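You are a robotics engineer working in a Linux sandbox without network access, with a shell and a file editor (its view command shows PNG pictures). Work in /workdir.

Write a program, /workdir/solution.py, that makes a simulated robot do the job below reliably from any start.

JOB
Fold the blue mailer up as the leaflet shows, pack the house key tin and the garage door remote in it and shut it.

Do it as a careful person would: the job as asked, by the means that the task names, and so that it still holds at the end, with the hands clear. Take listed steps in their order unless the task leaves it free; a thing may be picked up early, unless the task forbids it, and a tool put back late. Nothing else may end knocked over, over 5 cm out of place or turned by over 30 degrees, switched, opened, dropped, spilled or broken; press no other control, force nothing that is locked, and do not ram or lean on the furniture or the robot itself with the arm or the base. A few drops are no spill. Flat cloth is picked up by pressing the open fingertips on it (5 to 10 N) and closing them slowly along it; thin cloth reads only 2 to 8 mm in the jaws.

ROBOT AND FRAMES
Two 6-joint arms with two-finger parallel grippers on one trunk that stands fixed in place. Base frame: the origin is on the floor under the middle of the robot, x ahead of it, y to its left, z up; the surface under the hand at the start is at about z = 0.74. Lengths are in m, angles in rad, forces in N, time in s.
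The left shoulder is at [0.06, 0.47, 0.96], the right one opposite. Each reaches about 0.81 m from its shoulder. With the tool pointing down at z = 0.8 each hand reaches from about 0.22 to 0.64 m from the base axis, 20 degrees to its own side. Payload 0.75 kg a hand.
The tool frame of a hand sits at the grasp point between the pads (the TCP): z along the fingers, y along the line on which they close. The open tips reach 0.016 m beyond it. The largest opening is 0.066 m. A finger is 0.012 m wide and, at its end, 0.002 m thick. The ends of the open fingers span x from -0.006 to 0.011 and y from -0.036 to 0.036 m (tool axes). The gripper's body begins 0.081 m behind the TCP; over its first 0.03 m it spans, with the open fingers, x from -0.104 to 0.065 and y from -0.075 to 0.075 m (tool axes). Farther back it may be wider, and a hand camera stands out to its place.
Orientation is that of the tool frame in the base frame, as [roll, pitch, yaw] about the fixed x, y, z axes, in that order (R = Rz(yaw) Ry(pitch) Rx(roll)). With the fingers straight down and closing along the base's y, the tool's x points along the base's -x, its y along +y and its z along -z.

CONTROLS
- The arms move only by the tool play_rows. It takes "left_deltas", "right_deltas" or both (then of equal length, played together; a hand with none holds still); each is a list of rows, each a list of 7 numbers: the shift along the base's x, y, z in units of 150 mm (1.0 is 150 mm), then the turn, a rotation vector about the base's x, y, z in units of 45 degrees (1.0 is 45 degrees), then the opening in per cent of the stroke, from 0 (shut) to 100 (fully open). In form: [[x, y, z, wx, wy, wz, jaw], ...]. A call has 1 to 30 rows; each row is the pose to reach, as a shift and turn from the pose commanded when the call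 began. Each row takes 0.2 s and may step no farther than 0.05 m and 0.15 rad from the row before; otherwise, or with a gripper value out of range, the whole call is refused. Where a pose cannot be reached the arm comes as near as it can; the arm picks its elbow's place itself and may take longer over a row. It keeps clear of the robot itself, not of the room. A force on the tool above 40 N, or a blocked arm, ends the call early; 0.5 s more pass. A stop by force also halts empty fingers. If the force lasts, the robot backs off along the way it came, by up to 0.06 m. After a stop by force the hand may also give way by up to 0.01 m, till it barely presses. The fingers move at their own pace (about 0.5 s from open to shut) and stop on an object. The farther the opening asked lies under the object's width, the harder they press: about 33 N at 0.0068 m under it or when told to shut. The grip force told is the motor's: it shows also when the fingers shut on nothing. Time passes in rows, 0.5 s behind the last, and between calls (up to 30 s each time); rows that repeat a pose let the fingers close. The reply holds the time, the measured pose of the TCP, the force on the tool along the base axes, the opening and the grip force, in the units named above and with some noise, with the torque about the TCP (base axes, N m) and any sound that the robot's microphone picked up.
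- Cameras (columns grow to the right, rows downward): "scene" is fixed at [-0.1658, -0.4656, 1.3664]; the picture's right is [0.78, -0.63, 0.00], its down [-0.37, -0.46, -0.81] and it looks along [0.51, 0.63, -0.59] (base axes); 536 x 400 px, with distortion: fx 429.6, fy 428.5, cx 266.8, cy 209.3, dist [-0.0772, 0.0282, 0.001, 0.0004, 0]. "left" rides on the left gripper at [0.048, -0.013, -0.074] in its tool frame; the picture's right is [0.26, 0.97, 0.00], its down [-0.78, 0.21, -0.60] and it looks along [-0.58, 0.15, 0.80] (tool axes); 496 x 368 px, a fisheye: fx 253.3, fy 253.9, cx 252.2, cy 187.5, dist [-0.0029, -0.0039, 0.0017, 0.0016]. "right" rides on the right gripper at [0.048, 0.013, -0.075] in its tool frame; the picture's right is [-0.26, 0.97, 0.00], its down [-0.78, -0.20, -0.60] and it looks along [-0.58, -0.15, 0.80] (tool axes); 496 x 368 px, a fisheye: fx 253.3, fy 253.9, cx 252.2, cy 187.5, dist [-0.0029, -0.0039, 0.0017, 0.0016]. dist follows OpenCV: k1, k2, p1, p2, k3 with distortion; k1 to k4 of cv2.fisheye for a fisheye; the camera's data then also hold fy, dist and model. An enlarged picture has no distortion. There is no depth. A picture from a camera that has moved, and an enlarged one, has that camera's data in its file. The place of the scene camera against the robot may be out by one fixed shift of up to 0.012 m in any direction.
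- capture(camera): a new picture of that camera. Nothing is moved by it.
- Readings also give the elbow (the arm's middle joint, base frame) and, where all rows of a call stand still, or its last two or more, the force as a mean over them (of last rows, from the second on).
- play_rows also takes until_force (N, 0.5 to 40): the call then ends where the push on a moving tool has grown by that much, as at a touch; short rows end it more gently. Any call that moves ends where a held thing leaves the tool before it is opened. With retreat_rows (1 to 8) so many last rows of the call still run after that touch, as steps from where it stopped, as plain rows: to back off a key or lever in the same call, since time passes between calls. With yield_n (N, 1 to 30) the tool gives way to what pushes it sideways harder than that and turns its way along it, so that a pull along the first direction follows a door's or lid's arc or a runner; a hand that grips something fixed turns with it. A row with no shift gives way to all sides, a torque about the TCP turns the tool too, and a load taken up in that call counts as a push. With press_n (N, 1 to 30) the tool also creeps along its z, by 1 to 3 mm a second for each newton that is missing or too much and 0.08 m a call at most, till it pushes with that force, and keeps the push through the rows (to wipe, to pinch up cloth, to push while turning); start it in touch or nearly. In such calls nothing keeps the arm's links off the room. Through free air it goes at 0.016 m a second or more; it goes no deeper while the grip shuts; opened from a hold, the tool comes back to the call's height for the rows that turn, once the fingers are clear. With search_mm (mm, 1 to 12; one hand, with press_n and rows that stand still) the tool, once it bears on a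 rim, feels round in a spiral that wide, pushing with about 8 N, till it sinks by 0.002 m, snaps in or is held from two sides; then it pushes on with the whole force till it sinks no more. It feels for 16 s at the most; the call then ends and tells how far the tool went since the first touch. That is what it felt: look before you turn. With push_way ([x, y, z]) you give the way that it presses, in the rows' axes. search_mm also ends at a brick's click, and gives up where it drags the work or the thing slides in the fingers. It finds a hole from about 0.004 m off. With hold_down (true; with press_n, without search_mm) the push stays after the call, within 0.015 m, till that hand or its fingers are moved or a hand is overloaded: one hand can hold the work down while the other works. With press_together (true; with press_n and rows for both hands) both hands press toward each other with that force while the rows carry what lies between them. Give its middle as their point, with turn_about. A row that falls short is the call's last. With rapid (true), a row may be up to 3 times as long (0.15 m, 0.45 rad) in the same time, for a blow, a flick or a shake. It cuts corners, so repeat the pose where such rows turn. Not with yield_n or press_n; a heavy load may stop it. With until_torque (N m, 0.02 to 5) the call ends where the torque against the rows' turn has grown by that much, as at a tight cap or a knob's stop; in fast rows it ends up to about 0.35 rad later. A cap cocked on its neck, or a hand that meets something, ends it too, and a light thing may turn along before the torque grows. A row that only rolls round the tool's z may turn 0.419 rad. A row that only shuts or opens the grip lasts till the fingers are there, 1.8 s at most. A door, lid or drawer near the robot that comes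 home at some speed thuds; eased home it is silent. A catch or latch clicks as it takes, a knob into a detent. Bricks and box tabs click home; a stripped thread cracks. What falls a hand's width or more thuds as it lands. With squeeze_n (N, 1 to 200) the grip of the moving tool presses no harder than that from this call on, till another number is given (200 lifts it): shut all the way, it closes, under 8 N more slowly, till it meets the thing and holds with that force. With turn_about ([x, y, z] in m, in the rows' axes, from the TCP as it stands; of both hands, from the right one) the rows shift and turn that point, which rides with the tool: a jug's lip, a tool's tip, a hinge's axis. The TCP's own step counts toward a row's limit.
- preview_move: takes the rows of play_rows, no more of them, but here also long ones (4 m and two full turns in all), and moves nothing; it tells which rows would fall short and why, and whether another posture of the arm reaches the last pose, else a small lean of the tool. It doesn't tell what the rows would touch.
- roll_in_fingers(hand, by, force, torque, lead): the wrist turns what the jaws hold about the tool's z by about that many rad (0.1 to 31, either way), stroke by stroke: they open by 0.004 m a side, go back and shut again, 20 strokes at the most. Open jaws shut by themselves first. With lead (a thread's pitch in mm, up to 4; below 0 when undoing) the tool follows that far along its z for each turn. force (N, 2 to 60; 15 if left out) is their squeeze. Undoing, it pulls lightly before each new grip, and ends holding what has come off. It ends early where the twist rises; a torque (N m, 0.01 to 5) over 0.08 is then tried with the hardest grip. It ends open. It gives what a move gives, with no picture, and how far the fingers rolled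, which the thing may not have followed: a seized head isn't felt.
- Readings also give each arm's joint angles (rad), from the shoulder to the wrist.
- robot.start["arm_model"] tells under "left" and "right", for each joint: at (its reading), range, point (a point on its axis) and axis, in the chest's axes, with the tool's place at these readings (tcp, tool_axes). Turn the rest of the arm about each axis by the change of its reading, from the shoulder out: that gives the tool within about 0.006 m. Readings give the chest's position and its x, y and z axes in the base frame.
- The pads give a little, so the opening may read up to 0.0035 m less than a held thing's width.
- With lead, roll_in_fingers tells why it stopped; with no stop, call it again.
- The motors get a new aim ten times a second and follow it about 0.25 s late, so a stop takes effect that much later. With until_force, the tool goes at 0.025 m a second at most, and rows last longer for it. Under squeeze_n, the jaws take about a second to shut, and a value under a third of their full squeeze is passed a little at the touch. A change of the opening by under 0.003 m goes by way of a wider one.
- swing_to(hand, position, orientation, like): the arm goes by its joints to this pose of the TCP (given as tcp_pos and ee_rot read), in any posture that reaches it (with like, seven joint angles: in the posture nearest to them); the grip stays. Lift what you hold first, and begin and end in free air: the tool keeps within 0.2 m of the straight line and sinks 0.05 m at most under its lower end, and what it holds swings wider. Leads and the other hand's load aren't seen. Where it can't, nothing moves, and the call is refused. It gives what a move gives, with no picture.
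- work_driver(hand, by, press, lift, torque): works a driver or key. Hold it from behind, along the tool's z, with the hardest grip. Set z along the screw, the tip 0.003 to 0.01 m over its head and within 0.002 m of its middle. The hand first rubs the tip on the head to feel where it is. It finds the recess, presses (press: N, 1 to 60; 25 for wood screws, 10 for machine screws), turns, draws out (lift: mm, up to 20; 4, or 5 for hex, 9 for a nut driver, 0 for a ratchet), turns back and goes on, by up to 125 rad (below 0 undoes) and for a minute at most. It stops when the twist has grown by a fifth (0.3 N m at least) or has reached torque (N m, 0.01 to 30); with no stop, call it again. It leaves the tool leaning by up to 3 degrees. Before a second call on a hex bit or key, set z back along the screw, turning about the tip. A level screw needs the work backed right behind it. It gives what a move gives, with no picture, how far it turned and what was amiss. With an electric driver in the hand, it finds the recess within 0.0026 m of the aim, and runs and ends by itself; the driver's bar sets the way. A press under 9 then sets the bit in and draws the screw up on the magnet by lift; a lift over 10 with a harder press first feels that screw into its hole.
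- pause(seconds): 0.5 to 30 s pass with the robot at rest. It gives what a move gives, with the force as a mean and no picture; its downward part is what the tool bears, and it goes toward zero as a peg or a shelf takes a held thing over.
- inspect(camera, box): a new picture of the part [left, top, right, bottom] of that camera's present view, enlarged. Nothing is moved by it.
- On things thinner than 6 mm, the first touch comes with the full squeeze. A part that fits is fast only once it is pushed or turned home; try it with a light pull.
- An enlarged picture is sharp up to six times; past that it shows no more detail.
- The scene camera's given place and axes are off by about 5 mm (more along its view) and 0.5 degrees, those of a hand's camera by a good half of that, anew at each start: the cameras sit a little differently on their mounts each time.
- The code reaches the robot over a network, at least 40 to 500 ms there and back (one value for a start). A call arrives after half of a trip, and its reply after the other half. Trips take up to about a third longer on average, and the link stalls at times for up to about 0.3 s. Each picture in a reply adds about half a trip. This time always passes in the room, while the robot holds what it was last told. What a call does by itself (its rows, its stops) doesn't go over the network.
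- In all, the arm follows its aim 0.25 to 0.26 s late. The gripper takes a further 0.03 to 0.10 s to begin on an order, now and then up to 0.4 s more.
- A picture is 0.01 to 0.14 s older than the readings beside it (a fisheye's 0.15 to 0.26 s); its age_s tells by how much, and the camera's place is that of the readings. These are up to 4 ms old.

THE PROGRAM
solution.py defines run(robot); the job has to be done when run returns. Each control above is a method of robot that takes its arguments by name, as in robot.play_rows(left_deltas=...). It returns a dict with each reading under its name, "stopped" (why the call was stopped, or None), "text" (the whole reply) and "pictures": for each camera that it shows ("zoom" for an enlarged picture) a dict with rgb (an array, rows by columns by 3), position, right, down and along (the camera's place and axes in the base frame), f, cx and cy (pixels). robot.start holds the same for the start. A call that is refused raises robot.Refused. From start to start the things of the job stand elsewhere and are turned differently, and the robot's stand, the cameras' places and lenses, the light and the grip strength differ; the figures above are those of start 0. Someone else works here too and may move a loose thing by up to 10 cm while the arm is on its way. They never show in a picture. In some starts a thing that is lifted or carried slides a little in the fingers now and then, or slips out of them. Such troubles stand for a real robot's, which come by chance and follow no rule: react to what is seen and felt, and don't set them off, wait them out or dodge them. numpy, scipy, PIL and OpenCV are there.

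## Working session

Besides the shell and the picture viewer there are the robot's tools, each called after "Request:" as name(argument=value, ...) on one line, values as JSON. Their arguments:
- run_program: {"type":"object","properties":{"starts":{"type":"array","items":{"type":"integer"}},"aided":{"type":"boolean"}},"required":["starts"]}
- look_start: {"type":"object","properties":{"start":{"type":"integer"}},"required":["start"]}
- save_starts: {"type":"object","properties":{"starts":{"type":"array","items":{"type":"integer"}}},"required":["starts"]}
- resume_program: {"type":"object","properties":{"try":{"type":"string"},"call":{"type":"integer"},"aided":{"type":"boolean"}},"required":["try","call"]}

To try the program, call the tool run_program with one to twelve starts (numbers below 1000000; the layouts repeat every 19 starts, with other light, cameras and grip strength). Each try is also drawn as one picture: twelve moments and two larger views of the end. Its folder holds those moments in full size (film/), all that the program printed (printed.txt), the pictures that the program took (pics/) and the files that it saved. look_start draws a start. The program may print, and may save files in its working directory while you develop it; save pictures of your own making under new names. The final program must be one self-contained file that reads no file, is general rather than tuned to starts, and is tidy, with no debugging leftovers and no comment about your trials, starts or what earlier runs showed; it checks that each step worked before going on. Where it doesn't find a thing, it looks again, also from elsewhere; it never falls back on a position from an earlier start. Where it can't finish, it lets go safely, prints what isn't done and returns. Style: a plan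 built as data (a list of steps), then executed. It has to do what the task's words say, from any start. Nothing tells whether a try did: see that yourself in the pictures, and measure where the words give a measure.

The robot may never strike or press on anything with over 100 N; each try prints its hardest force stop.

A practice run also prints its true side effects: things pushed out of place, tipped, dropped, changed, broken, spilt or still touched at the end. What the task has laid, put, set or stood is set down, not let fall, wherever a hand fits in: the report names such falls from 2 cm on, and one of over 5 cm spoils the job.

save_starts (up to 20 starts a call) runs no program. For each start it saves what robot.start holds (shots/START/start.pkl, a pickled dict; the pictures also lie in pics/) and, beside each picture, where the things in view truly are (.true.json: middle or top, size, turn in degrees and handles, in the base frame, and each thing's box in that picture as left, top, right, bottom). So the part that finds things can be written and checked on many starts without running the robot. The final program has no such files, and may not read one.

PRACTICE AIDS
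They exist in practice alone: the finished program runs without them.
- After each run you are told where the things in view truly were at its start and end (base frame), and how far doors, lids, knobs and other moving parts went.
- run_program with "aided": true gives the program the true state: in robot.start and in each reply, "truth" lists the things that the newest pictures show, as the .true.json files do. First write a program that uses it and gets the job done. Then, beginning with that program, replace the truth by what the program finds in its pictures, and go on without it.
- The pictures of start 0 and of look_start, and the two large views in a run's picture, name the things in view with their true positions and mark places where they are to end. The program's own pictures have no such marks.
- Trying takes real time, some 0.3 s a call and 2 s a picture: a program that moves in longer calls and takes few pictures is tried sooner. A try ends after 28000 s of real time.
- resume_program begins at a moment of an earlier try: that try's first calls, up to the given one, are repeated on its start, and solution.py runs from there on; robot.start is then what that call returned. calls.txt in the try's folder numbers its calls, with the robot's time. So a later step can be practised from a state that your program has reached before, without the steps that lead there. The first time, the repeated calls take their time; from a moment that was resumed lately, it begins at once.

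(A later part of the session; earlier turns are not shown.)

```bash
cd /workdir && cat src/d_job.py
```

```text
# ---------------------------------------------------------------- the job

# Views for calibrating: x, distance to the hand's own side, z, camera side, lean azimuth, lean.
SURVEY = [(450, 90, 130, 15, 15, 60), (460, 80, 100, 60, -45, 30), (400, 180, 120, 75, -150, 40),
          (370, 20, 140, -165, -120, 60), (330, 50, 150, -60, -90, 60), (400, 130, 120, -135, -135, 50),
          (310, 20, 140, 180, 30, 30)]
# Where the mailer lies for each part of the work, so that both arms reach it well.
FLAT_PLACE, BACK_PLACE = Frame(392, -5, 0), Frame(348, -10, 38)
SIDE_PLACE = {"left": Frame(375, 10, -10), "right": Frame(375, 25, 5)}
LID_PLACE = Frame(375, 10, -9)
FLIP_POSE = vec(0, 200, 190), tool(180, (-90, 50))   # where the left wrist can turn over
WING_SKEW = {"left": 8, "right": 40}   # how far from square to the lid's side edge each hand comes
FETCHER = {TIN: "left", REMOTE: "right"}
TRIES = 3


def require(condition, complaint):
    if not condition:
        raise Trouble(complaint)


class Eyes(Hands):
    """Keeps track of the mailer (`state`: its place and the angle of each crease) and finds the things."""

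    def __init__(self, robot):
        super().__init__(robot)
        self.state = dict.fromkeys(list(PANELS)[1:], 0.0)
        self.seen = {}
        self.holder = None   # the hand that pinches the front wall
        self.load = None     # the thing in a hand, with the place and the way that it lay
        self.pile = vec(3, 0)   # where the things go in the tray
        self.lid_held = False

    def believe(self, state):
        self.state.update(state)
        self.frame = Frame(self.state["x"], self.state["y"], self.state["yaw"])

    def picture(self, hand):
        self.seen[hand] = View(self.arms[hand], self.robot.capture(camera=hand)["pictures"][hand])
        return self.seen[hand]

    def aside(self, *hands):
        self.swing({hand: [(vec(350, 280 * SIDE[hand], 200), tool(180, (-45 * SIDE[hand], 10)), WIDE)]
                    for hand in hands}, WORLD)

    def outlook(self, hand, target):
        az = -65 * SIDE[hand]
        p = self.frame.world(target) - heading(az) * 120 + UP * 140
        return np.clip(p, (270, -300, 0), (470, 400, 260)), tool(az + 180, (az, 20)), WIDE

    def look(self, movers=(), target=(0, 0, 30), folds=None, cameras=HANDS, tilted=False, instead=None):
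        """Measures the mailer and returns the misfit. The `movers` first go to see it well.

        folds: {crease: (angle expected, spread)}; instead: the same for the case that the last step has failed."""
        def fit(case):
            expected = {**self.state, **{name: angle for name, (angle, _) in case.items()}, "z": 0, "roll": 0, "pitch": 0}
            spreads = {"x": 20, "y": 20, "yaw": 8, **{name: 3 for name in PANELS if abs(expected.get(name, 0)) > 4},
                       **{name: spread for name, (_, spread) in case.items()},
                       **({"z": 8, "roll": 5, "pitch": 5} if tilted else {})}
            state = fit_mailer(views, expected, spreads)
            return misfit(views, state), {key: state[key] for key in state if key in case or key not in PANELS}

        for _ in range(3):
            if movers:
                self.swing({hand: [self.outlook(hand, target)] for hand in movers}, WORLD)
            self.pause(0.5)
            views, before = [self.picture(hand) for hand in cameras], self.frame
            wrong, state = fit(folds or {})
            if instead and (other := fit(instead))[0] < 0.65 * wrong - 0.003:
                wrong, state = other
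            self.believe(state)
            if wrong < 0.16 and (not movers or self.frame.near(before, 50, 25)):
                return wrong
        raise Trouble("the mailer does not look as it should")

    def look_round(self, **what):
        """A look with every hand that is free."""
        self.look([hand for hand in HANDS if hand != self.holder], **what)

    def survey(self):
        views = [View(arm, self.robot.start["pictures"][hand]) for hand, arm in self.arms.items()]
        for _ in range(3):
            self.aside(*HANDS)
            for hand, s in SIDE.items():
                for x, y, z, face, az, lean in SURVEY:
                    self.swing({hand: [(vec(x, 40 + s * y, z), tool(s * face, (s * az, lean)), WIDE)]}, WORLD, wait=4)
                    views.append(self.picture(hand))
                self.aside(hand)
            place, errors = calibrate(list(self.arms.values()), views)
            if sum(len(e) > 30 and np.median(abs(e)) < 0.8 for e in errors) >= len(views) - 2:
                return self.believe(place)
            views = []
        raise Trouble("the views of the blank do not agree")

    def see_thing(self, hand, name, middle, reach):
        """The middle and long axis (azimuth) of the thing's top, if this hand's camera sees it there."""
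        score, p, R = find_thing(self.picture(hand), name, middle, reach)
        if score > 0.78:
            return p, np.degrees(np.arctan2(R[1, 0], R[0, 0]))

    def search(self, name):
        hand = FETCHER[name]
        s = SIDE[hand]
        for x, y in ((360, 330), (300, 230), (440, 230), (440, 430), (280, 430), (360, 90)):
            p = vec(x, s * y if s > 0 else -0.8 * y, 230)
            self.swing({hand: [(p, tool(s * 165, (-s * 15, 0)), WIDE)]}, WORLD, wait=4)
            if found := self.see_thing(hand, name, vec(p[0] + 50, p[1], THICK), 190):
                return found
        raise Trouble("the %s is not to be seen" % name)


class Walls(Eyes):
    """Turns the blank into a tray."""

    def rise(self, hands, height):
        self.go({hand: [(self.planned(hand) + UP * height,)] for hand in hands}, step=15, free=True)

    def touch_down(self, spots, force, **options):
        self.go({hand: [(p + UP * 22,)] for hand, p in spots.items()}, free=True)
        self.go({hand: [(p + UP * 2,)] for hand, p in spots.items()}, step=10)
        self.press(spots, force, **options)

    def drag(self, goal):
        """Slides the flat blank with shut fingers pressed on its side walls."""
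        for _ in range(4):
            self.look_round(target=(20, 0, 0))
            if self.frame.near(goal, 22, 6) and abs(self.frame.origin[0] - goal.origin[0]) < 11:
                return
            spots = {}
            for hand, s in SIDE.items():
                reach = lambda p: np.linalg.norm((self.frame.world(p) - self.arms[hand].points[0])[:2])
                spot = min((vec(u, s * v, CARD) for u in (-30, 0, 30) for v in (90, 115, 150, 185)),
                           key=lambda p: max(reach(p), 540) + max(310 - self.frame.world(p)[0], 0)
                           + np.hypot(p[0], s * p[1] - 115) / 10)
                if all(self.arms[hand].reaches(self.frame.world(spot + UP * z), self.frame.R @ tool(180)) for z in (0, 90)):
                    spots[hand] = spot
            require(spots, "the blank is out of reach")
            if len(spots) == 1:
                self.aside(OTHER[min(spots)])
            self.swing({hand: [(p + UP * 90, tool(180), 0)] for hand, p in spots.items()})
            self.touch_down(spots, 8)
            ways = {hand: [self.frame.carried(self.pose(hand), goal, k) for k in (0.25, 0.5, 0.75, 1)] for hand in spots}
            for part in (slice(None), slice(3, None)):
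                self.go({hand: way[part] for hand, way in ways.items()}, step=8, turn=3, wait=2, free=True,
                        press_n=8, push_way=DOWN)
            self.rise(spots, 60)
            self.believe(dict(x=goal.origin[0], y=goal.origin[1], yaw=goal.yaw))
        raise Trouble("the blank does not slide to its place")

    def arch(self):
        """Squeezes the front ears toward each other till one buckles down and props up the front edge."""
        way = {hand: heading(-123 * s) for hand, s in SIDE.items()}
        axes = {hand: tool(147 * s, (-130 * s, 14)) for hand, s in SIDE.items()}
        pad = lambda hand, v, z: between(vec(-84, SIDE[hand] * (v + 3.2), z), axes[hand], way[hand], WIDE)
        self.swing({hand: [(pad(hand, 132, 60), axes[hand], WIDE)] for hand in HANDS})
        self.go({hand: [(pad(hand, 132, z),) for z in (10, 5, 1)] for hand in HANDS}, step=15)
        self.press(HANDS, 6)
        low = {hand: (self.at(hand) - pad(hand, 122, 0))[2] for hand in HANDS}
        for squeeze in (10, 14, 18, 21, 24, 27):
            self.go({hand: [(pad(hand, 122 - squeeze, low[hand]),)] for hand in HANDS}, step=2, wait=1,
                    press_n=6, push_way=DOWN)
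            if sum((pad(hand, 122, 0) - self.at(hand))[1] * s for hand, s in SIDE.items()) > 38:
                break
        self.go({hand: [(self.planned(hand) + vec(0, s * (squeeze + 12), z),) for z in (2, 50)]
                 for hand, s in SIDE.items()}, step=8, free=True)

    def front_gaps(self):
        """How high the front edge stands off the table on each side."""
        self.look_round(target=(-50, 0, 0), tilted=True, folds={
            name: (self.state[name], 25) for name in ("left front ear", "right front ear")})
        return {hand: self.state["z"] + (tilt_of(self.state) @ on_panel("front", -104, 45 * s, self.state))[2]
                for hand, s in SIDE.items()}

    def front_stands(self):
        ears = lambda *angle: {side + " front ear": angle for side in HANDS}
        self.look_round(target=(-30, 0, 20), folds={"front": (79, 4), **ears(-28, 4)},
                        instead={"front": (15, 20), **ears(0, 12)})
        return self.state["front"] > 60

    def fold_front(self):
        if self.state["front"] > 20 and self.front_stands():
            return
        propped = lambda hand: self.state["front"] > 20 or self.state[hand + " front ear"] < -20
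        if not any(map(propped, HANDS)):
            self.drag(FLAT_PLACE)
            self.arch()
        gaps = self.front_gaps()
        hand = max(gaps, key=gaps.get)
        require(gaps[hand] > 10 and propped(hand), "the front edge has not come up")
        s, other, forward = SIDE[hand], OTHER[hand], heading(0)
        axes = lambda lean, aside=0: tool(90 * s, (0, lean), (90 * s, aside))
        under = lambda u, z, lean: (between(vec(u, 45 * s, z), axes(lean), forward, WIDE), axes(lean), WIDE)

        def stroke(angle):
            R = axes(np.interp(angle, (15, 50, 138), (32, 18, 12)), np.interp(angle, (40, 138), (0, -15)))
            jaw = np.interp(angle, (15, 50, 100), (66, 40, 28))
            tip = hooked("front", 58, angle, 45 * s, R, 11) + forward * np.interp(angle, (30, 50, 90), (6, 6, 0))
            return between(tip, R, forward, jaw), R, jaw

        holding, spot = tool(90 * s, (115 * s, 36)), vec(22, -5 * s, 8)
        self.swing({other: [(vec(50, -90 * s, 100), holding, 0)]})
        self.swing({hand: [under(-108, 70, 22)]})
        self.move(hand, under(-112, 20, 23), step=10, free=True)
        self.move(hand, under(-111, 4, 24), under(-101, 3, 28), under(-90, 3, 33), step=6)
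        self.swing({other: [(spot + UP * 50, holding, 0)]})
        self.touch_down({other: spot}, 13, hold_down=True)
        self.believe(dict(zip("xy", self.frame.world((np.clip(self.at(other)[0] - spot[0], 0, 7), 0, 0)))))
        self.move(hand, under(-93, 3, 33), step=3)
        self.state["front"] = 79
        self.take_up_play(hand, UP * 10, 6)
        self.move(hand, *map(stroke, (20, 30, 45, 60, 75, 90, 105, 120, 138)), step=8)
        self.move(hand, (None,), wait=22, press_n=14, free=True)
        self.move(hand, *[stroke(angle)[:1] for angle in (120, 100, 80, 65)], step=12, free=True)
        self.take_up_play(other, UP * 10, 4)
        self.move(other, (self.planned(other) + UP * 22,), step=8)
        self.move(other, (vec(70, -70 * s, 110),), free=True)
        self.rise([hand], 60)
        require(self.front_stands(), "the front wall has not stayed up")

    def pinch(self, hand, what):
        self.jaws(hand, 0, wait=3)
        require(0.8 < self.arms[hand].gap < 4.5, "the %s is not between the fingers" % what)

    def let_go(self):
        if hand := self.holder:
            self.holder = None
            self.jaws(hand, 30)
            self.move(hand, backed(self.pose(hand), 60), free=True)

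    def hold(self, hand, goal, along=48, lean=24):
        """Takes the mailer by its front wall, holds that upright and brings it to `goal`."""
        s = SIDE[hand]
        grip = edge_grip(-80, along * s, -lean * s, s)
        if self.holder != hand or self.arms[hand].gap < 0.8:
            self.let_go()
            self.state["front"] = 84
            self.look_round()
            self.swing({hand: [(*backed(folded("front", grip, self.state), 45), 36)]})
            self.look(cameras=[OTHER[hand], hand], folds={"front": (84, 6)})
            self.move(hand, folded("front", grip, self.state), step=8)
            self.holder = hand
            self.pinch(hand, "front wall")
        elif self.frame.near(goal, 20, 8):
            return
        for _ in range(3):
            self.aside(OTHER[hand])
            upright = swung(self.pose(hand), vec(-46.5, 0, CARD / 2), (0, 1, 0), 90 - self.front_tilt(hand))
            p, R = upright[0] * (1, 1, 0) + UP * min(upright[0][2], 36), upright[1]
            self.move(hand, *[self.frame.carried((p + UP * 2, R), goal, k) for k in (0, 0.5, 1)], step=10, turn=4)
            self.believe(dict(x=goal.origin[0], y=goal.origin[1], yaw=goal.yaw, front=90))
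            self.move(hand, (p, R), free=True)
            self.move(hand, (p - UP, R))
            self.look_round()
            require(self.arms[hand].gap > 0.8 and abs(self.at(hand)[0] + 46.5) < 9, "the front wall has slipped away")
            if self.frame.near(goal, 15, 6):
                return
        raise Trouble("the mailer does not follow the hand")

    def front_tilt(self, hand):
        """The angle of the front wall, from the fingers that pinch it."""
        normal = self.pose(hand)[1][:, 1] * SIDE[hand]
        return np.degrees(np.arctan2(normal[0], normal[2]))

    def fold_back(self):
        """The left hand pinches a corner of the lid and pushes it in, so that the back wall folds far over and sets."""
        if self.state["back"] > 78:
            return
        self.hold("right", BACK_PLACE, 45, 15)
        level = swung(self.pose("right"), vec(-46.5, 0, CARD / 2), (0, 1, 0), 5)
        front = lambda roll: rolled(level, roll, 121)
        corner = lambda back, slope, roll=0: rolled(
            folded("lid", edge_grip(176, 50, -135, -1), {"back": back, "lid": slope - back}), roll, 121)
        first = self.state["back"], self.state["back"] + self.state["lid"]
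        tilt = 22 if corner(*first)[0][2] < 55 else 0
        self.move("right", *map(front, (0, tilt / 2, tilt)), step=8, turn=3)
        p, R = corner(*first, tilt)
        self.swing({"left": [(p - R[:, 2] * 60 + UP * 40, R, 50)]})
        self.move("left", backed((p, R), 50), free=True)
        self.move("left", (p,), step=8)
        self.pinch("left", "lid")
        self.together([{"right": front(roll * tilt), "left": corner(back, slope, roll * tilt)} for back, slope, roll in (
< truncated lines 284-420 >
...e):
        """The middle of the held thing's underside, in the tool's axes from the fingertips."""
        hand = FETCHER[name]
        self.pause(0.5)
        require(self.arms[hand].gap > SIZES[name][1] - 5, "the %s has slipped out" % name)
        view, (tip, R) = self.picture(hand), self.arms[hand].tip()
        score, p, axes = max((fit_thing(view, name, tip + R @ vec(x, 0, -9), R @ spin((1, 0, 0), 180) @ rz(yaw),
                                        (6, 2, 4), (2, 8, 2)) for yaw in (0, 180) for x in (-16, -8, 0, 8, 16)),
                             key=lambda match: match[0])
        return (p - axes[:, 2] * THICK - tip) @ R * (1, 0, 1) if score > 0.7 else vec(0, 0, 5)

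    def clear_away(self, name, spot):
        """Moves a thing to `spot` if the blank lies near it or will come near it."""
        middle, _ = self.search(name)
        places = [self.frame, FLAT_PLACE, BACK_PLACE, *SIDE_PLACE.values()]
        rims = [place.world(self.frame.carried((p, np.eye(3)), FLAT_PLACE, k)[0] if k else p)
                for place in places for k in ((0, 0.3, 0.6) if place is self.frame else (0,)) for p in RIM[::6]]
        if np.linalg.norm((np.array(rims) - middle)[:, :2], axis=1).min() > 65:
            return
        self.pick(name)
        self.put_down(name, spot, 180 - 10 * SIDE[FETCHER[name]])

    def put_down(self, name, spot, face):
        hand, self.load = FETCHER[name], None
        self.swing({hand: [(vec(*spot, 130), tool(face), 0)]}, WORLD)
        p = self.frame.local(vec(*spot, self.in_hand(name)[2]))
        self.move(hand, (p + UP * 25,), free=True)
        self.move(hand, (p,), step=8)
        self.jaws(hand, WIDE)
        self.rise([hand], 150)

    def settle(self):
        """Has the mailer stand free, its front wall upright, at the place for packing and shutting."""
        self.let_go()
        self.look_round(folds={"front": (88, 6), "lid": (self.state["lid"], 6)})
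        if not self.frame.near(LID_PLACE, 22, 8) or self.state["front"] < 87:
            self.hold("right", LID_PLACE)
            self.let_go()
            self.look_round()

    def lies_inside(self, name, floor):
        """Whether the thing is seen on the pile in the tray, clear of where the flap and the wings will go."""
        for hand in (FETCHER[name], OTHER[FETCHER[name]]):
            if found := self.see_thing(hand, name, self.frame.world((0, 0, floor + THICK)), 40):
                half = abs(rz(found[1] - self.frame.yaw)[:2, :2]) @ SIZES[name] / 2
                u, v, _ = self.frame.local(found[0])
                self.pile = np.clip((u, v), (-2, -10), (6, 10))
                return u - half[0] > -38 and abs(v) + half[1] < 57

    def pack(self, name, floor):
        """Sets the thing down crosswise in the middle of the tray, on what lies there up to the height `floor`."""
        hand = FETCHER[name]
        self.settle()
        if self.lies_inside(name, floor):
            return
        self.aside(OTHER[hand])
        self.pick(name)
        R = tool(90 * SIDE[hand])
        self.swing({hand: [(vec(0, 20 * SIDE[hand], 120), R, 0)]})
        offset, frame = R @ self.in_hand(name), self.frame
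        self.look()
        if self.frame.near(frame, 6, 4):
            self.believe(dict(x=frame.origin[0], y=frame.origin[1], yaw=frame.yaw))
        at = lambda z: (vec(*self.pile, z) - offset, R)
        self.move(hand, at(70), free=True)
        self.move(hand, at(70), free=True)
        require(self.arms[hand].gap > SIZES[name][1] - 5, "the %s has slipped out" % name)
        self.move(hand, at(np.clip(17 + offset[2], floor + 3, floor + 7)), step=8)   # lower, the fingers splay the walls
        self.load = None
        self.jaws(hand, self.arms[hand].gap + 4, wait=4)
        self.move(hand, (self.planned(hand) + UP * 25,), step=6)
        self.move(hand, at(110), step=12, free=True)
        self.look_round()
        require(self.lies_inside(name, floor), "the %s does not lie in the mailer" % name)

    def slope(self):
        return self.state["back"] + self.state["lid"]

    def see_lid(self, slope, spread, target, **others):
        """A look with the right hand, the lid expected at `slope`; returns the misfit."""
        folds = {name.replace("_", " "): angle for name, angle in others.items()}
        return self.look(["right"], target, {"lid": (slope - self.state["back"], spread), **folds}, ["right"])

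    def find_lid(self):
        """Measures the lid, its wings and its flap after they have been let go and have sprung back."""
        self.see_lid(self.slope() - 28, 25, (20, 0, 70), flap=(min(self.state["flap"], 50), 15),
                     **{side + "_wing": (min(self.state[side + " wing"], 103), 12) for side in HANDS})

    def raise_lid(self):
        """The left hand takes the lid by its left wing and stands it up."""
        self.settle()
        self.look_round(target=(80, 0, 60), folds={"back": (85, 4), "lid": (self.slope() - 85, 8)})
        first = self.state["left wing"]
        wing = lambda back, slope, angle: folded("left wing", edge_grip(157, 100, -90, -1),
                                                 {"back": back, "lid": slope - back, "left wing": angle})
        back, slope = self.state["back"], self.slope()
        p, R = wing(back, slope, first)[0], wing(back, slope, 28)[1]
        self.swing({"left": [(*backed((p, R), 60), 50)]})
        self.move("left", backed((p, R), 40), free=True)
        self.move("left", (p,), step=10)
        self.move("left", (*wing(back, slope, 20), 0), step=4)
        self.pinch("left", "left wing")
        self.move("left", *[wing(back, angle, 20) for angle in np.linspace(slope, 82, 6)[1:]], step=8, turn=4)
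        self.see_lid(82, 8, (46, -30, 90), left_wing=(20, 4))

    def wing_sweep(self, hand, angle, gap=None):
        """One finger is behind the lid, the other sweeps the wing round."""
        s, height = SIDE[hand], 32 * np.sin(np.radians(angle))
        gap = gap or height + 8
        p = vec(163, s * (72 + 32 * np.cos(np.radians(angle))), CARD / 2 + height - gap / 2)
        return *folded("lid", (p, edge_grip(0, 0, -(90 + WING_SKEW[hand]) * s, -s)[1]), self.state), gap

    def turn_wing(self, hand):
        """Pinches the wing's end and turns it far enough for a finger to get behind it."""
        s, name = SIDE[hand], hand + " wing"
        end = lambda angle: folded(name, edge_grip(162, 102 * s, -153 * s, -s), {**self.state, name: angle})
        first = self.state[name]
        self.swing({hand: [(*backed(end(first), 60), 30)]})
        self.move(hand, backed(end(first), 35), free=True)
        self.move(hand, end(first), step=10)
        self.pinch(hand, name)
        self.move(hand, *map(end, np.linspace(first, 120, 9)[1:]), step=8, turn=6)
        self.move(hand, *map(end, (100, 80, 60)), step=12, turn=8)
        self.jaws(hand, 30)
        self.move(hand, backed(end(60), 45), free=True)
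        self.state[name] = 60

    def clamp_wing(self, hand):
        """Clamps the wing flat on the lid, so that it will spring back to just over a right angle; this holds the lid."""
        s, name = SIDE[hand], hand + " wing"
        p, R, _ = self.wing_sweep(hand, self.state[name] - 15, 44)
        if hand == "left" and not self.arms[hand].flipped:
            self.swing({hand: [(*FLIP_POSE, 44)]})
            self.flip(hand, FLIP_POSE[0], R)
        self.swing({hand: [(p + vec(0, 30 * s, 0) - R[:, 2] * 30, R, 44)]})
        self.move(hand, (p + vec(0, 15 * s, 0),), free=True)
        self.move(hand, *[self.wing_sweep(hand, angle, 44 if angle < 100 else None)
                          for angle in np.linspace(self.state[name] - 15, 150, 8)], step=6)
        self.move(hand, (on_panel("lid", 168, 47 * s, self.state, CARD), R, 0), step=4, wait=3)
        self.state[name] = 172
        require(3.5 < self.arms[hand].gap < 9, "the %s is not clamped on the lid" % name)
        self.move(hand, (on_panel("lid", 162, 47 * s, self.state, CARD),), step=4)

    def fold_wings(self):
        if self.slope() > 70:
            self.find_lid()
            if self.state["left wing"] > 40 and self.state["right wing"] > 82:
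                return
        self.raise_lid()
        if self.state["right wing"] < 40:
            self.turn_wing("right")
        self.clamp_wing("right")
        self.jaws("left", 30)
        self.move("left", backed(self.pose("left"), 45), free=True)
        self.state["left wing"] = 10
        self.turn_wing("left")
        self.clamp_wing("left")
        self.lid_held = True
        way = [self.wing_sweep("right", angle) for angle in (150, 130, 110, 90, 70)]
        self.move("right", *way, (way[-1][0] + vec(0, -25, 25),), step=10, free=True)
        self.see_lid(self.slope(), 5, (46, -30, 90), back=(self.state["back"], 5), right_wing=(101, 15))
        require(self.state["right wing"] > 82, "the right wing has not stayed in")

    def lid_way(self):
        """The way of the left hand that holds the lid: its pose for a slope, bearing `down` on the box."""
        (p, R), back = unfolded("lid", self.planned_pose("left"), self.state), self.state["back"]
        return lambda slope, down=0: folded("lid", (p + UP * down, spin((1, 0, 0), -down) @ R),
                                            {"back": back, "lid": slope - back})

    def flap_is_in(self, slope, flap):
        """The flap hides the front wall's cut edge unless it is behind that wall."""
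        wrong = self.see_lid(slope, 8, (-20, 0, 60), flap=(flap, 3))
        return wrong < 0.1 and self.slope() > 146 and front_edge_shows(self.seen["right"], self.frame)

    def tuck(self):
        """The left hand brings the lid over; the right folds the flap under and steers it in behind the front wall."""
        if not self.lid_held:
            self.find_lid()
            self.clamp_wing("left")
            self.lid_held = True
        back, down = self.state["back"], 0

        def on_flap(slope, flap, radius, off=0):
            p = on_panel("flap", 194.4 + radius, 32, {"back": back, "lid": slope - back, "flap": flap}, -off - 5)
            return p, tool(180, (0, np.interp(flap, (0, 110), (0, 22))), (90, 12))

        for _ in range(3):
            holding = self.lid_way()
            self.move("left", *[holding(slope, -down) for slope in np.linspace(self.slope(), 134, 6)[1:]], step=8, turn=4)
            self.look(cameras=["right"], folds={"lid": (132 - back, 6), "flap": (self.state["flap"], 3 + 3 * down)})
            holding, first, down = self.lid_way(), self.slope(), 4
            p, R = on_flap(first, self.state["flap"], 38, 14)
            self.swing({"right": [(p + UP * 30, R, 0)]})
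            self.move("right", (p,), free=True)
            self.move("right", *[on_flap(first, flap, 37) for flap in np.linspace(self.state["flap"], 70, 6)], step=6)
            lead = self.steer("right", "left", [on_flap(first, flap, 37) for flap in (85, 100, 115, 126)], step=6)
            self.together([{"left": holding(slope, down * share), "right": (p + lead, R)}
                           for slope, flap, radius, share in ((140, 124, 36, 0.25), (147, 120, 33, 0.5), (155, 113, 27, 1))
                           for p, R in [on_flap(slope, flap, radius)]], step=4, turn=2)
            p = on_flap(155, 95, 24)[0]
            self.move("right", (p,), (p + vec(-15, -10, 65),), step=10, free=True)
            if self.flap_is_in(155, 104):
                return
            self.state["flap"] = 55
        raise Trouble("the flap has not gone in")

    def shut(self):
        """The right hand takes the lid over from the left and presses it home."""
        if not self.lid_held and not self.flap_is_in(165, 98):
            self.tuck()
        back, slope = self.state["back"], self.slope()
        on_lid = lambda slope, off=0: (on_panel("lid", 178, -8, {"back": back, "lid": slope - back}, -off),
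                                       tool(180, (90, 12)))
        self.swing({"right": [(*on_lid(slope, 40), 0)]})
        self.move("right", on_lid(slope, 20), free=True)
        self.move("right", on_lid(slope, -1), step=8)
        if self.lid_held:
            self.lid_held = False
            p, R = self.pose("left")
            up = on_lid(slope, 1)[0] - on_lid(slope)[0]
            self.move("left", (p + up * 3, R, 16), wait=2)
            self.move("left", (p + up * 3 - R[:, 2] * 60,), (p + up * 50 - R[:, 2] * 100,), step=8, free=True)
            self.state["left wing"] = 103
        self.move("right", *map(on_lid, np.linspace(slope, 179, 5)[1:]), step=4)
        self.press(["right"], 9, rows=9, hold_down=True)
        self.pause(12)
        self.rise(["right"], 70)
        self.pause(5)
        require(self.flap_is_in(178, 91) and self.slope() > 174, "the lid does not stay shut")

    def withdraw(self):
        """Puts back what is carried, opens both hands and takes them clear."""
        self.lid_held = False
        with suppress(Trouble, self.robot.Refused):
            if self.load:
                self.rise([FETCHER[self.load[0]]], max(0, 130 - self.at(FETCHER[self.load[0]])[2]))
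                self.put_down(*self.load)
        with suppress(Trouble, self.robot.Refused):
            self.let_go()
        for hand, arm in self.arms.items():
            with suppress(Trouble, self.robot.Refused):
                if self.at(hand)[2] < 150:
                    self.jaws(hand, min(WIDE, arm.gap + 20))
                    self.move(hand, backed(self.pose(hand), 60), free=True)
                    self.rise([hand], 50)


# ---------------------------------------------------------------- the plan

PLAN = [
    ("find the blank", Job.survey),
    ("clear the tin out of the way", Job.clear_away, TIN, (420, 420)),
    ("clear the remote out of the way", Job.clear_away, REMOTE, (380, -305)),
    ("fold the front wall up", Job.fold_front),
    ("fold the back wall up", Job.fold_back),
    ("fold the left back ear in", Job.fold_ear, "left", "back"),
    ("fold the left front ear in", Job.fold_ear, "left", "front"),
    ("fold the right back ear in", Job.fold_ear, "right", "back"),
    ("fold the right front ear in", Job.fold_ear, "right", "front"),
    ("fold the right side", Job.fold_side, "right"),
    ("fold the left side", Job.fold_side, "left"),
    ("pack the tin", Job.pack, TIN, CARD),
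    ("pack the remote", Job.pack, REMOTE, CARD + THICK),
    ("fold the wings in", Job.fold_wings),
    ("tuck the flap in", Job.tuck),
    ("shut the lid", Job.shut),
]


def run(robot):
    job = Job(robot)
    for index, (title, step, *arguments) in enumerate(PLAN):
        for _ in range(TRIES):
            try:
                step(job, *arguments)
                break
            except (Trouble, ValueError, robot.Refused) as trouble:
                print("Could not %s: %s" % (title, trouble))
                job.withdraw()
        else:
            print("Not done:", "; ".join(entry[0] for entry in PLAN[index:]))
            return
```

```bash
cd /workdir && sed -n 280,425p src/d_job.py
```

```text
        self.move("left", backed((p, R), 50), free=True)
        self.move("left", (p,), step=8)
        self.pinch("left", "lid")
        self.together([{"right": front(roll * tilt), "left": corner(back, slope, roll * tilt)} for back, slope, roll in (
            (15, 25, 0.8), (30, 42, 0.4), (45, 50, 0.1), (60, 52, 0), (75, 52, 0), (90, 52, 0), (105, 52, 0),
            (120, 50, 0), (135, 49, 0), (150, 48, 0)) if back > first[0] + 8], step=8, turn=4)
        p, R = corner(150, 48)
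        for _ in range(2):
            p = p + (corner(150, 48)[0] - self.at("left") + (self.at("right") - level[0]) * (1, 0, 0)) * (1, 0, 1)
            self.move("left", (p, R), step=8)
        self.pause(28)
        self.move("left", corner(135, 42), corner(120, 35), corner(103, 27), step=8, turn=4)
        self.jaws("left", 30)
        self.move("left", backed(corner(103, 27), 50), free=True)
        self.look_round(target=(50, 0, 40), folds={"back": (88, 15), "lid": (-58, 15), "left back ear": (-30, 4),
                                                   "right back ear": (-30, 4)})
        require(self.state["back"] > 78, "the back wall has not stayed up")

    def fold_ear(self, hand, wall):
        """One finger sweeps the ear in. At the back the other goes behind the wall, and the two clamp the ear flat."""
        s, back, name = SIDE[hand], wall == "back", "%s %s ear" % (hand, wall)
        w, first, least = (1, -30, 86) if back else (-1, -45, 58)
        self.hold(OTHER[hand], SIDE_PLACE[hand])

        def sweep(angle, off=4, behind=None):
            az = -90 + np.interp(angle, (0, 100, 150), (-15, 0, 0) if back else (15, 0, -7))
            v = 113 - back * np.interp(angle, (100, 150), (0, 7))
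            p = on_panel(name, 59 * w, v * s, {**self.state, name: angle}, -off)
            high = back * np.interp(angle, (40, 120), (0, 10))
            R, behind = tool((az + 180) * s, (az * s, 50 + high)), behind or np.interp(angle, (105, 125), (12, 5))
            jaw = back * np.interp(angle, (20, 80), (0, 48 + behind - p[0]))
            return between(vec(p[0], p[1], 14 + high), R, heading(0), jaw), R, jaw

        p, R, _ = sweep(first, 22)
        self.swing({hand: [(p - R[:, 2] * 60 + UP * 10, R, 0)]})
        self.move(hand, backed((p, R), 25), free=True)
        self.move(hand, (p,), step=10)
        self.state[wall] = min(self.state[wall], 92)
        self.move(hand, *map(sweep, np.linspace(first + 10, 60 if back else 152, 10)), step=8)
        if back:
            self.steer(hand, self.holder, map(sweep, (75, 90, 105, 120, 135, 150)), step=6)
            self.jaws(hand, 0, wait=16)
        clamped = not back or 1.2 < self.arms[hand].gap < 8
        way = [sweep(angle, 4, -5) for angle in ((140, 120, 100) if back else (130, 110, 90, 70))]
        self.move(hand, *way, (way[-1][0] + vec(0, 40 * s, 25),), step=10, free=True)
        self.look_round(target=(0, 50 * s, 25), folds={name: (least + 14, 4), "back": (self.state["back"], 3 + 3 * back)})
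        self.state[name] = ear_angle(self.seen[hand], self.state, name)
        require(clamped and self.state[name] > least, "the %s has not stayed in" % name)

    def side_stroke(self, hand, outer, total, lean, jaw, lap, off):
        """One finger lies `lap` from the inner wall's end; `total` is the sum of the side's three creases."""
        s, R = SIDE[hand], tool(180, (-90 * SIDE[hand], lean))
        creases = {hand + " outer": outer, hand + " top": (total - outer) / 2, hand + " inner": (total - outer) / 2}
        return between(on_panel(hand + " inner", 17, s * (204 - lap), creases, -off), R, vec(0, s, 0), jaw), R, jaw

    def lift_side(self, hand):
        """The holder rolls the mailer; the hand reaches under the raised side and carries it up and over."""
        s, other = SIDE[hand], OTHER[hand]
        rim = 84 if self.state[other + " outer"] > 45 else 121
        level, roll = self.pose(other), s * 24 * 288 / (204 + rim)
        axes = lambda lean: tool(180, (-90 * s, lean))
        self.swing({hand: [(vec(-75, 165 * s, 110), axes(60), 0)]})
        self.move(other, rolled(level, roll / 2, rim), rolled(level, roll, rim), step=8, turn=3)
        self.move(hand, (vec(-75, 160 * s, 62), axes(66)), free=True)
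        self.move(hand, (vec(17, 158 * s, 62),), step=12)
        self.together([{other: rolled(level, roll / 2, rim), hand: (vec(17, 154 * s, 68),)},
                       {other: level, hand: self.side_stroke(hand, 46, 50, 66, 0, 26, 3)}], step=6, turn=3)
        return [(60, 65, 58, 0, 25, 2), (75, 80, 48, 0, 24, 2), (88, 97, 36, 12, 23, 2), (90, 125, 28, 30, 23, 1),
                (91, 155, 20, 42, 23, 1), (92, 180, 12, 46, 24, 1), (92, 210, 7, 42, 22, 1), (91, 235, 5, 36, 18, 1)]

    def straddle_side(self, hand):
        """Brings the open fingers down round a side that has sprung back."""
        outer = self.state[hand + " outer"]
        p, R, jaw = self.side_stroke(hand, outer, 154, 45, 58, 23, 14)
        self.swing({hand: [(p + UP * 50, R, jaw)]})
        self.move(hand, (p,), free=True)
        return [(outer, 156, 45, 56, 23, 1), ((outer + 91) / 2, 168, 42, 52, 23, 1), (91, 180, 38, 52, 23, 1),
                (91, 210, 24, 43, 22, 1), (91, 235, 12, 34, 18, 1)]

    def fold_side(self, hand):
        """Stands the outer wall up, rolls the inner wall over the ears and strokes its tab down into the slot."""
        s, axes = SIDE[hand], lambda lean: tool(180, (-90 * SIDE[hand], lean))
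        self.hold(OTHER[hand], SIDE_PLACE[hand])
        self.clicked = False
        if self.state[hand + " outer"] < 78:
            rows = self.lift_side(hand) if self.state[hand + " outer"] < 35 else self.straddle_side(hand)
            self.move(hand, *[self.side_stroke(hand, *row) for row in rows + [(90, 250, 5, 27, 13, 1)]], step=6, turn=4)
            self.seat(hand)
        else:
            self.swing({hand: [(vec(8, 68 * s, 110), axes(55), 0)]})
        self.move(hand, (vec(8, 68 * s, 82), axes(55), 0), free=True)
        self.move(hand, (vec(8, 66 * s, 66),), step=8)
        self.press([hand], 12, rows=9)
        self.move(hand, (vec(17, 100 * s, 110),), free=True)
        self.look_round(target=(0, 40 * s, 30), folds=self.side_angles(hand, 90, 90, 90, 90, 3),
                        instead=None if self.clicked else self.side_angles(hand, 51, 38, 70, 88, 10))
        require(self.clicked, "the %s tab has not clicked home" % hand)

    def side_angles(self, hand, outer, top, inner, ears, spread):
        angles = {"outer": outer, "inner": inner, "front ear": ears, "back ear": ears}
        return {hand + " top": (top, 3), **{hand + " " + part: (angle, spread) for part, angle in angles.items()}}

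    def seat(self, hand):
        """Clamps the doubled side and rocks it, so that the inner finger works the tab down into its slot."""
        s, axes = SIDE[hand], lambda lean: tool(180, (-90 * SIDE[hand], lean))
        z = self.planned(hand)[2]
        for _ in range(3):
            self.move(hand, (vec(17, 78 * s, z), axes(5), 0), wait=3)
            self.move(hand, (vec(17, 80 * s, z - 2), axes(-12)), turn=2, wait=1)
            if self.clicked:
                break
            self.move(hand, (None, None, 14), wait=2)
            self.move(hand, (vec(17, 78 * s, z), axes(5)), turn=3)
        self.move(hand, (None, None, 28), wait=2)
        self.move(hand, (vec(17, 79 * s, 80), axes(6)), free=True)


class Job(Walls):
    """Packs the tray and shuts it."""

    def pick(self, name):
        """Lifts the thing by the middle of its long sides."""
        hand, width = FETCHER[name], SIZES[name][1]
        middle, az = self.search(name)
        for _ in range(4):
            home = self.arms[hand].points[0] - middle
            face = min(az, az + 180, key=lambda a: abs(wrap(a - np.degrees(np.arctan2(home[1], home[0])))))
            self.swing({hand: [(middle + UP * 60, tool(face), WIDE)]}, WORLD, wait=4)
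            before, (middle, az) = middle, self.see_thing(hand, name, middle, 120) or self.search(name)
            if np.linalg.norm(middle - before) < 15:
                break
        face += wrap(2 * (az - face)) / 2
        spot, R = self.frame.local(middle * (1, 1, 0)), self.frame.R.T @ tool(face)
        self.move(hand, (spot + UP * 30, R), free=True)
        self.move(hand, (spot + UP * 5,), step=10)
        self.jaws(hand, 0, wait=4)
        require(-5 < self.arms[hand].gap - width < 3, "the %s is not between the fingers" % name)
        self.load = name, middle[:2], face
        self.rise([hand], 135)

    def in_hand(self, name):
        """The middle of the held thing's underside, in the tool's axes from the fingertips."""
        hand = FETCHER[name]
        self.pause(0.5)
        require(self.arms[hand].gap > SIZES[name][1] - 5, "the %s has slipped out" % name)
        view, (tip, R) = self.picture(hand), self.arms[hand].tip()
```

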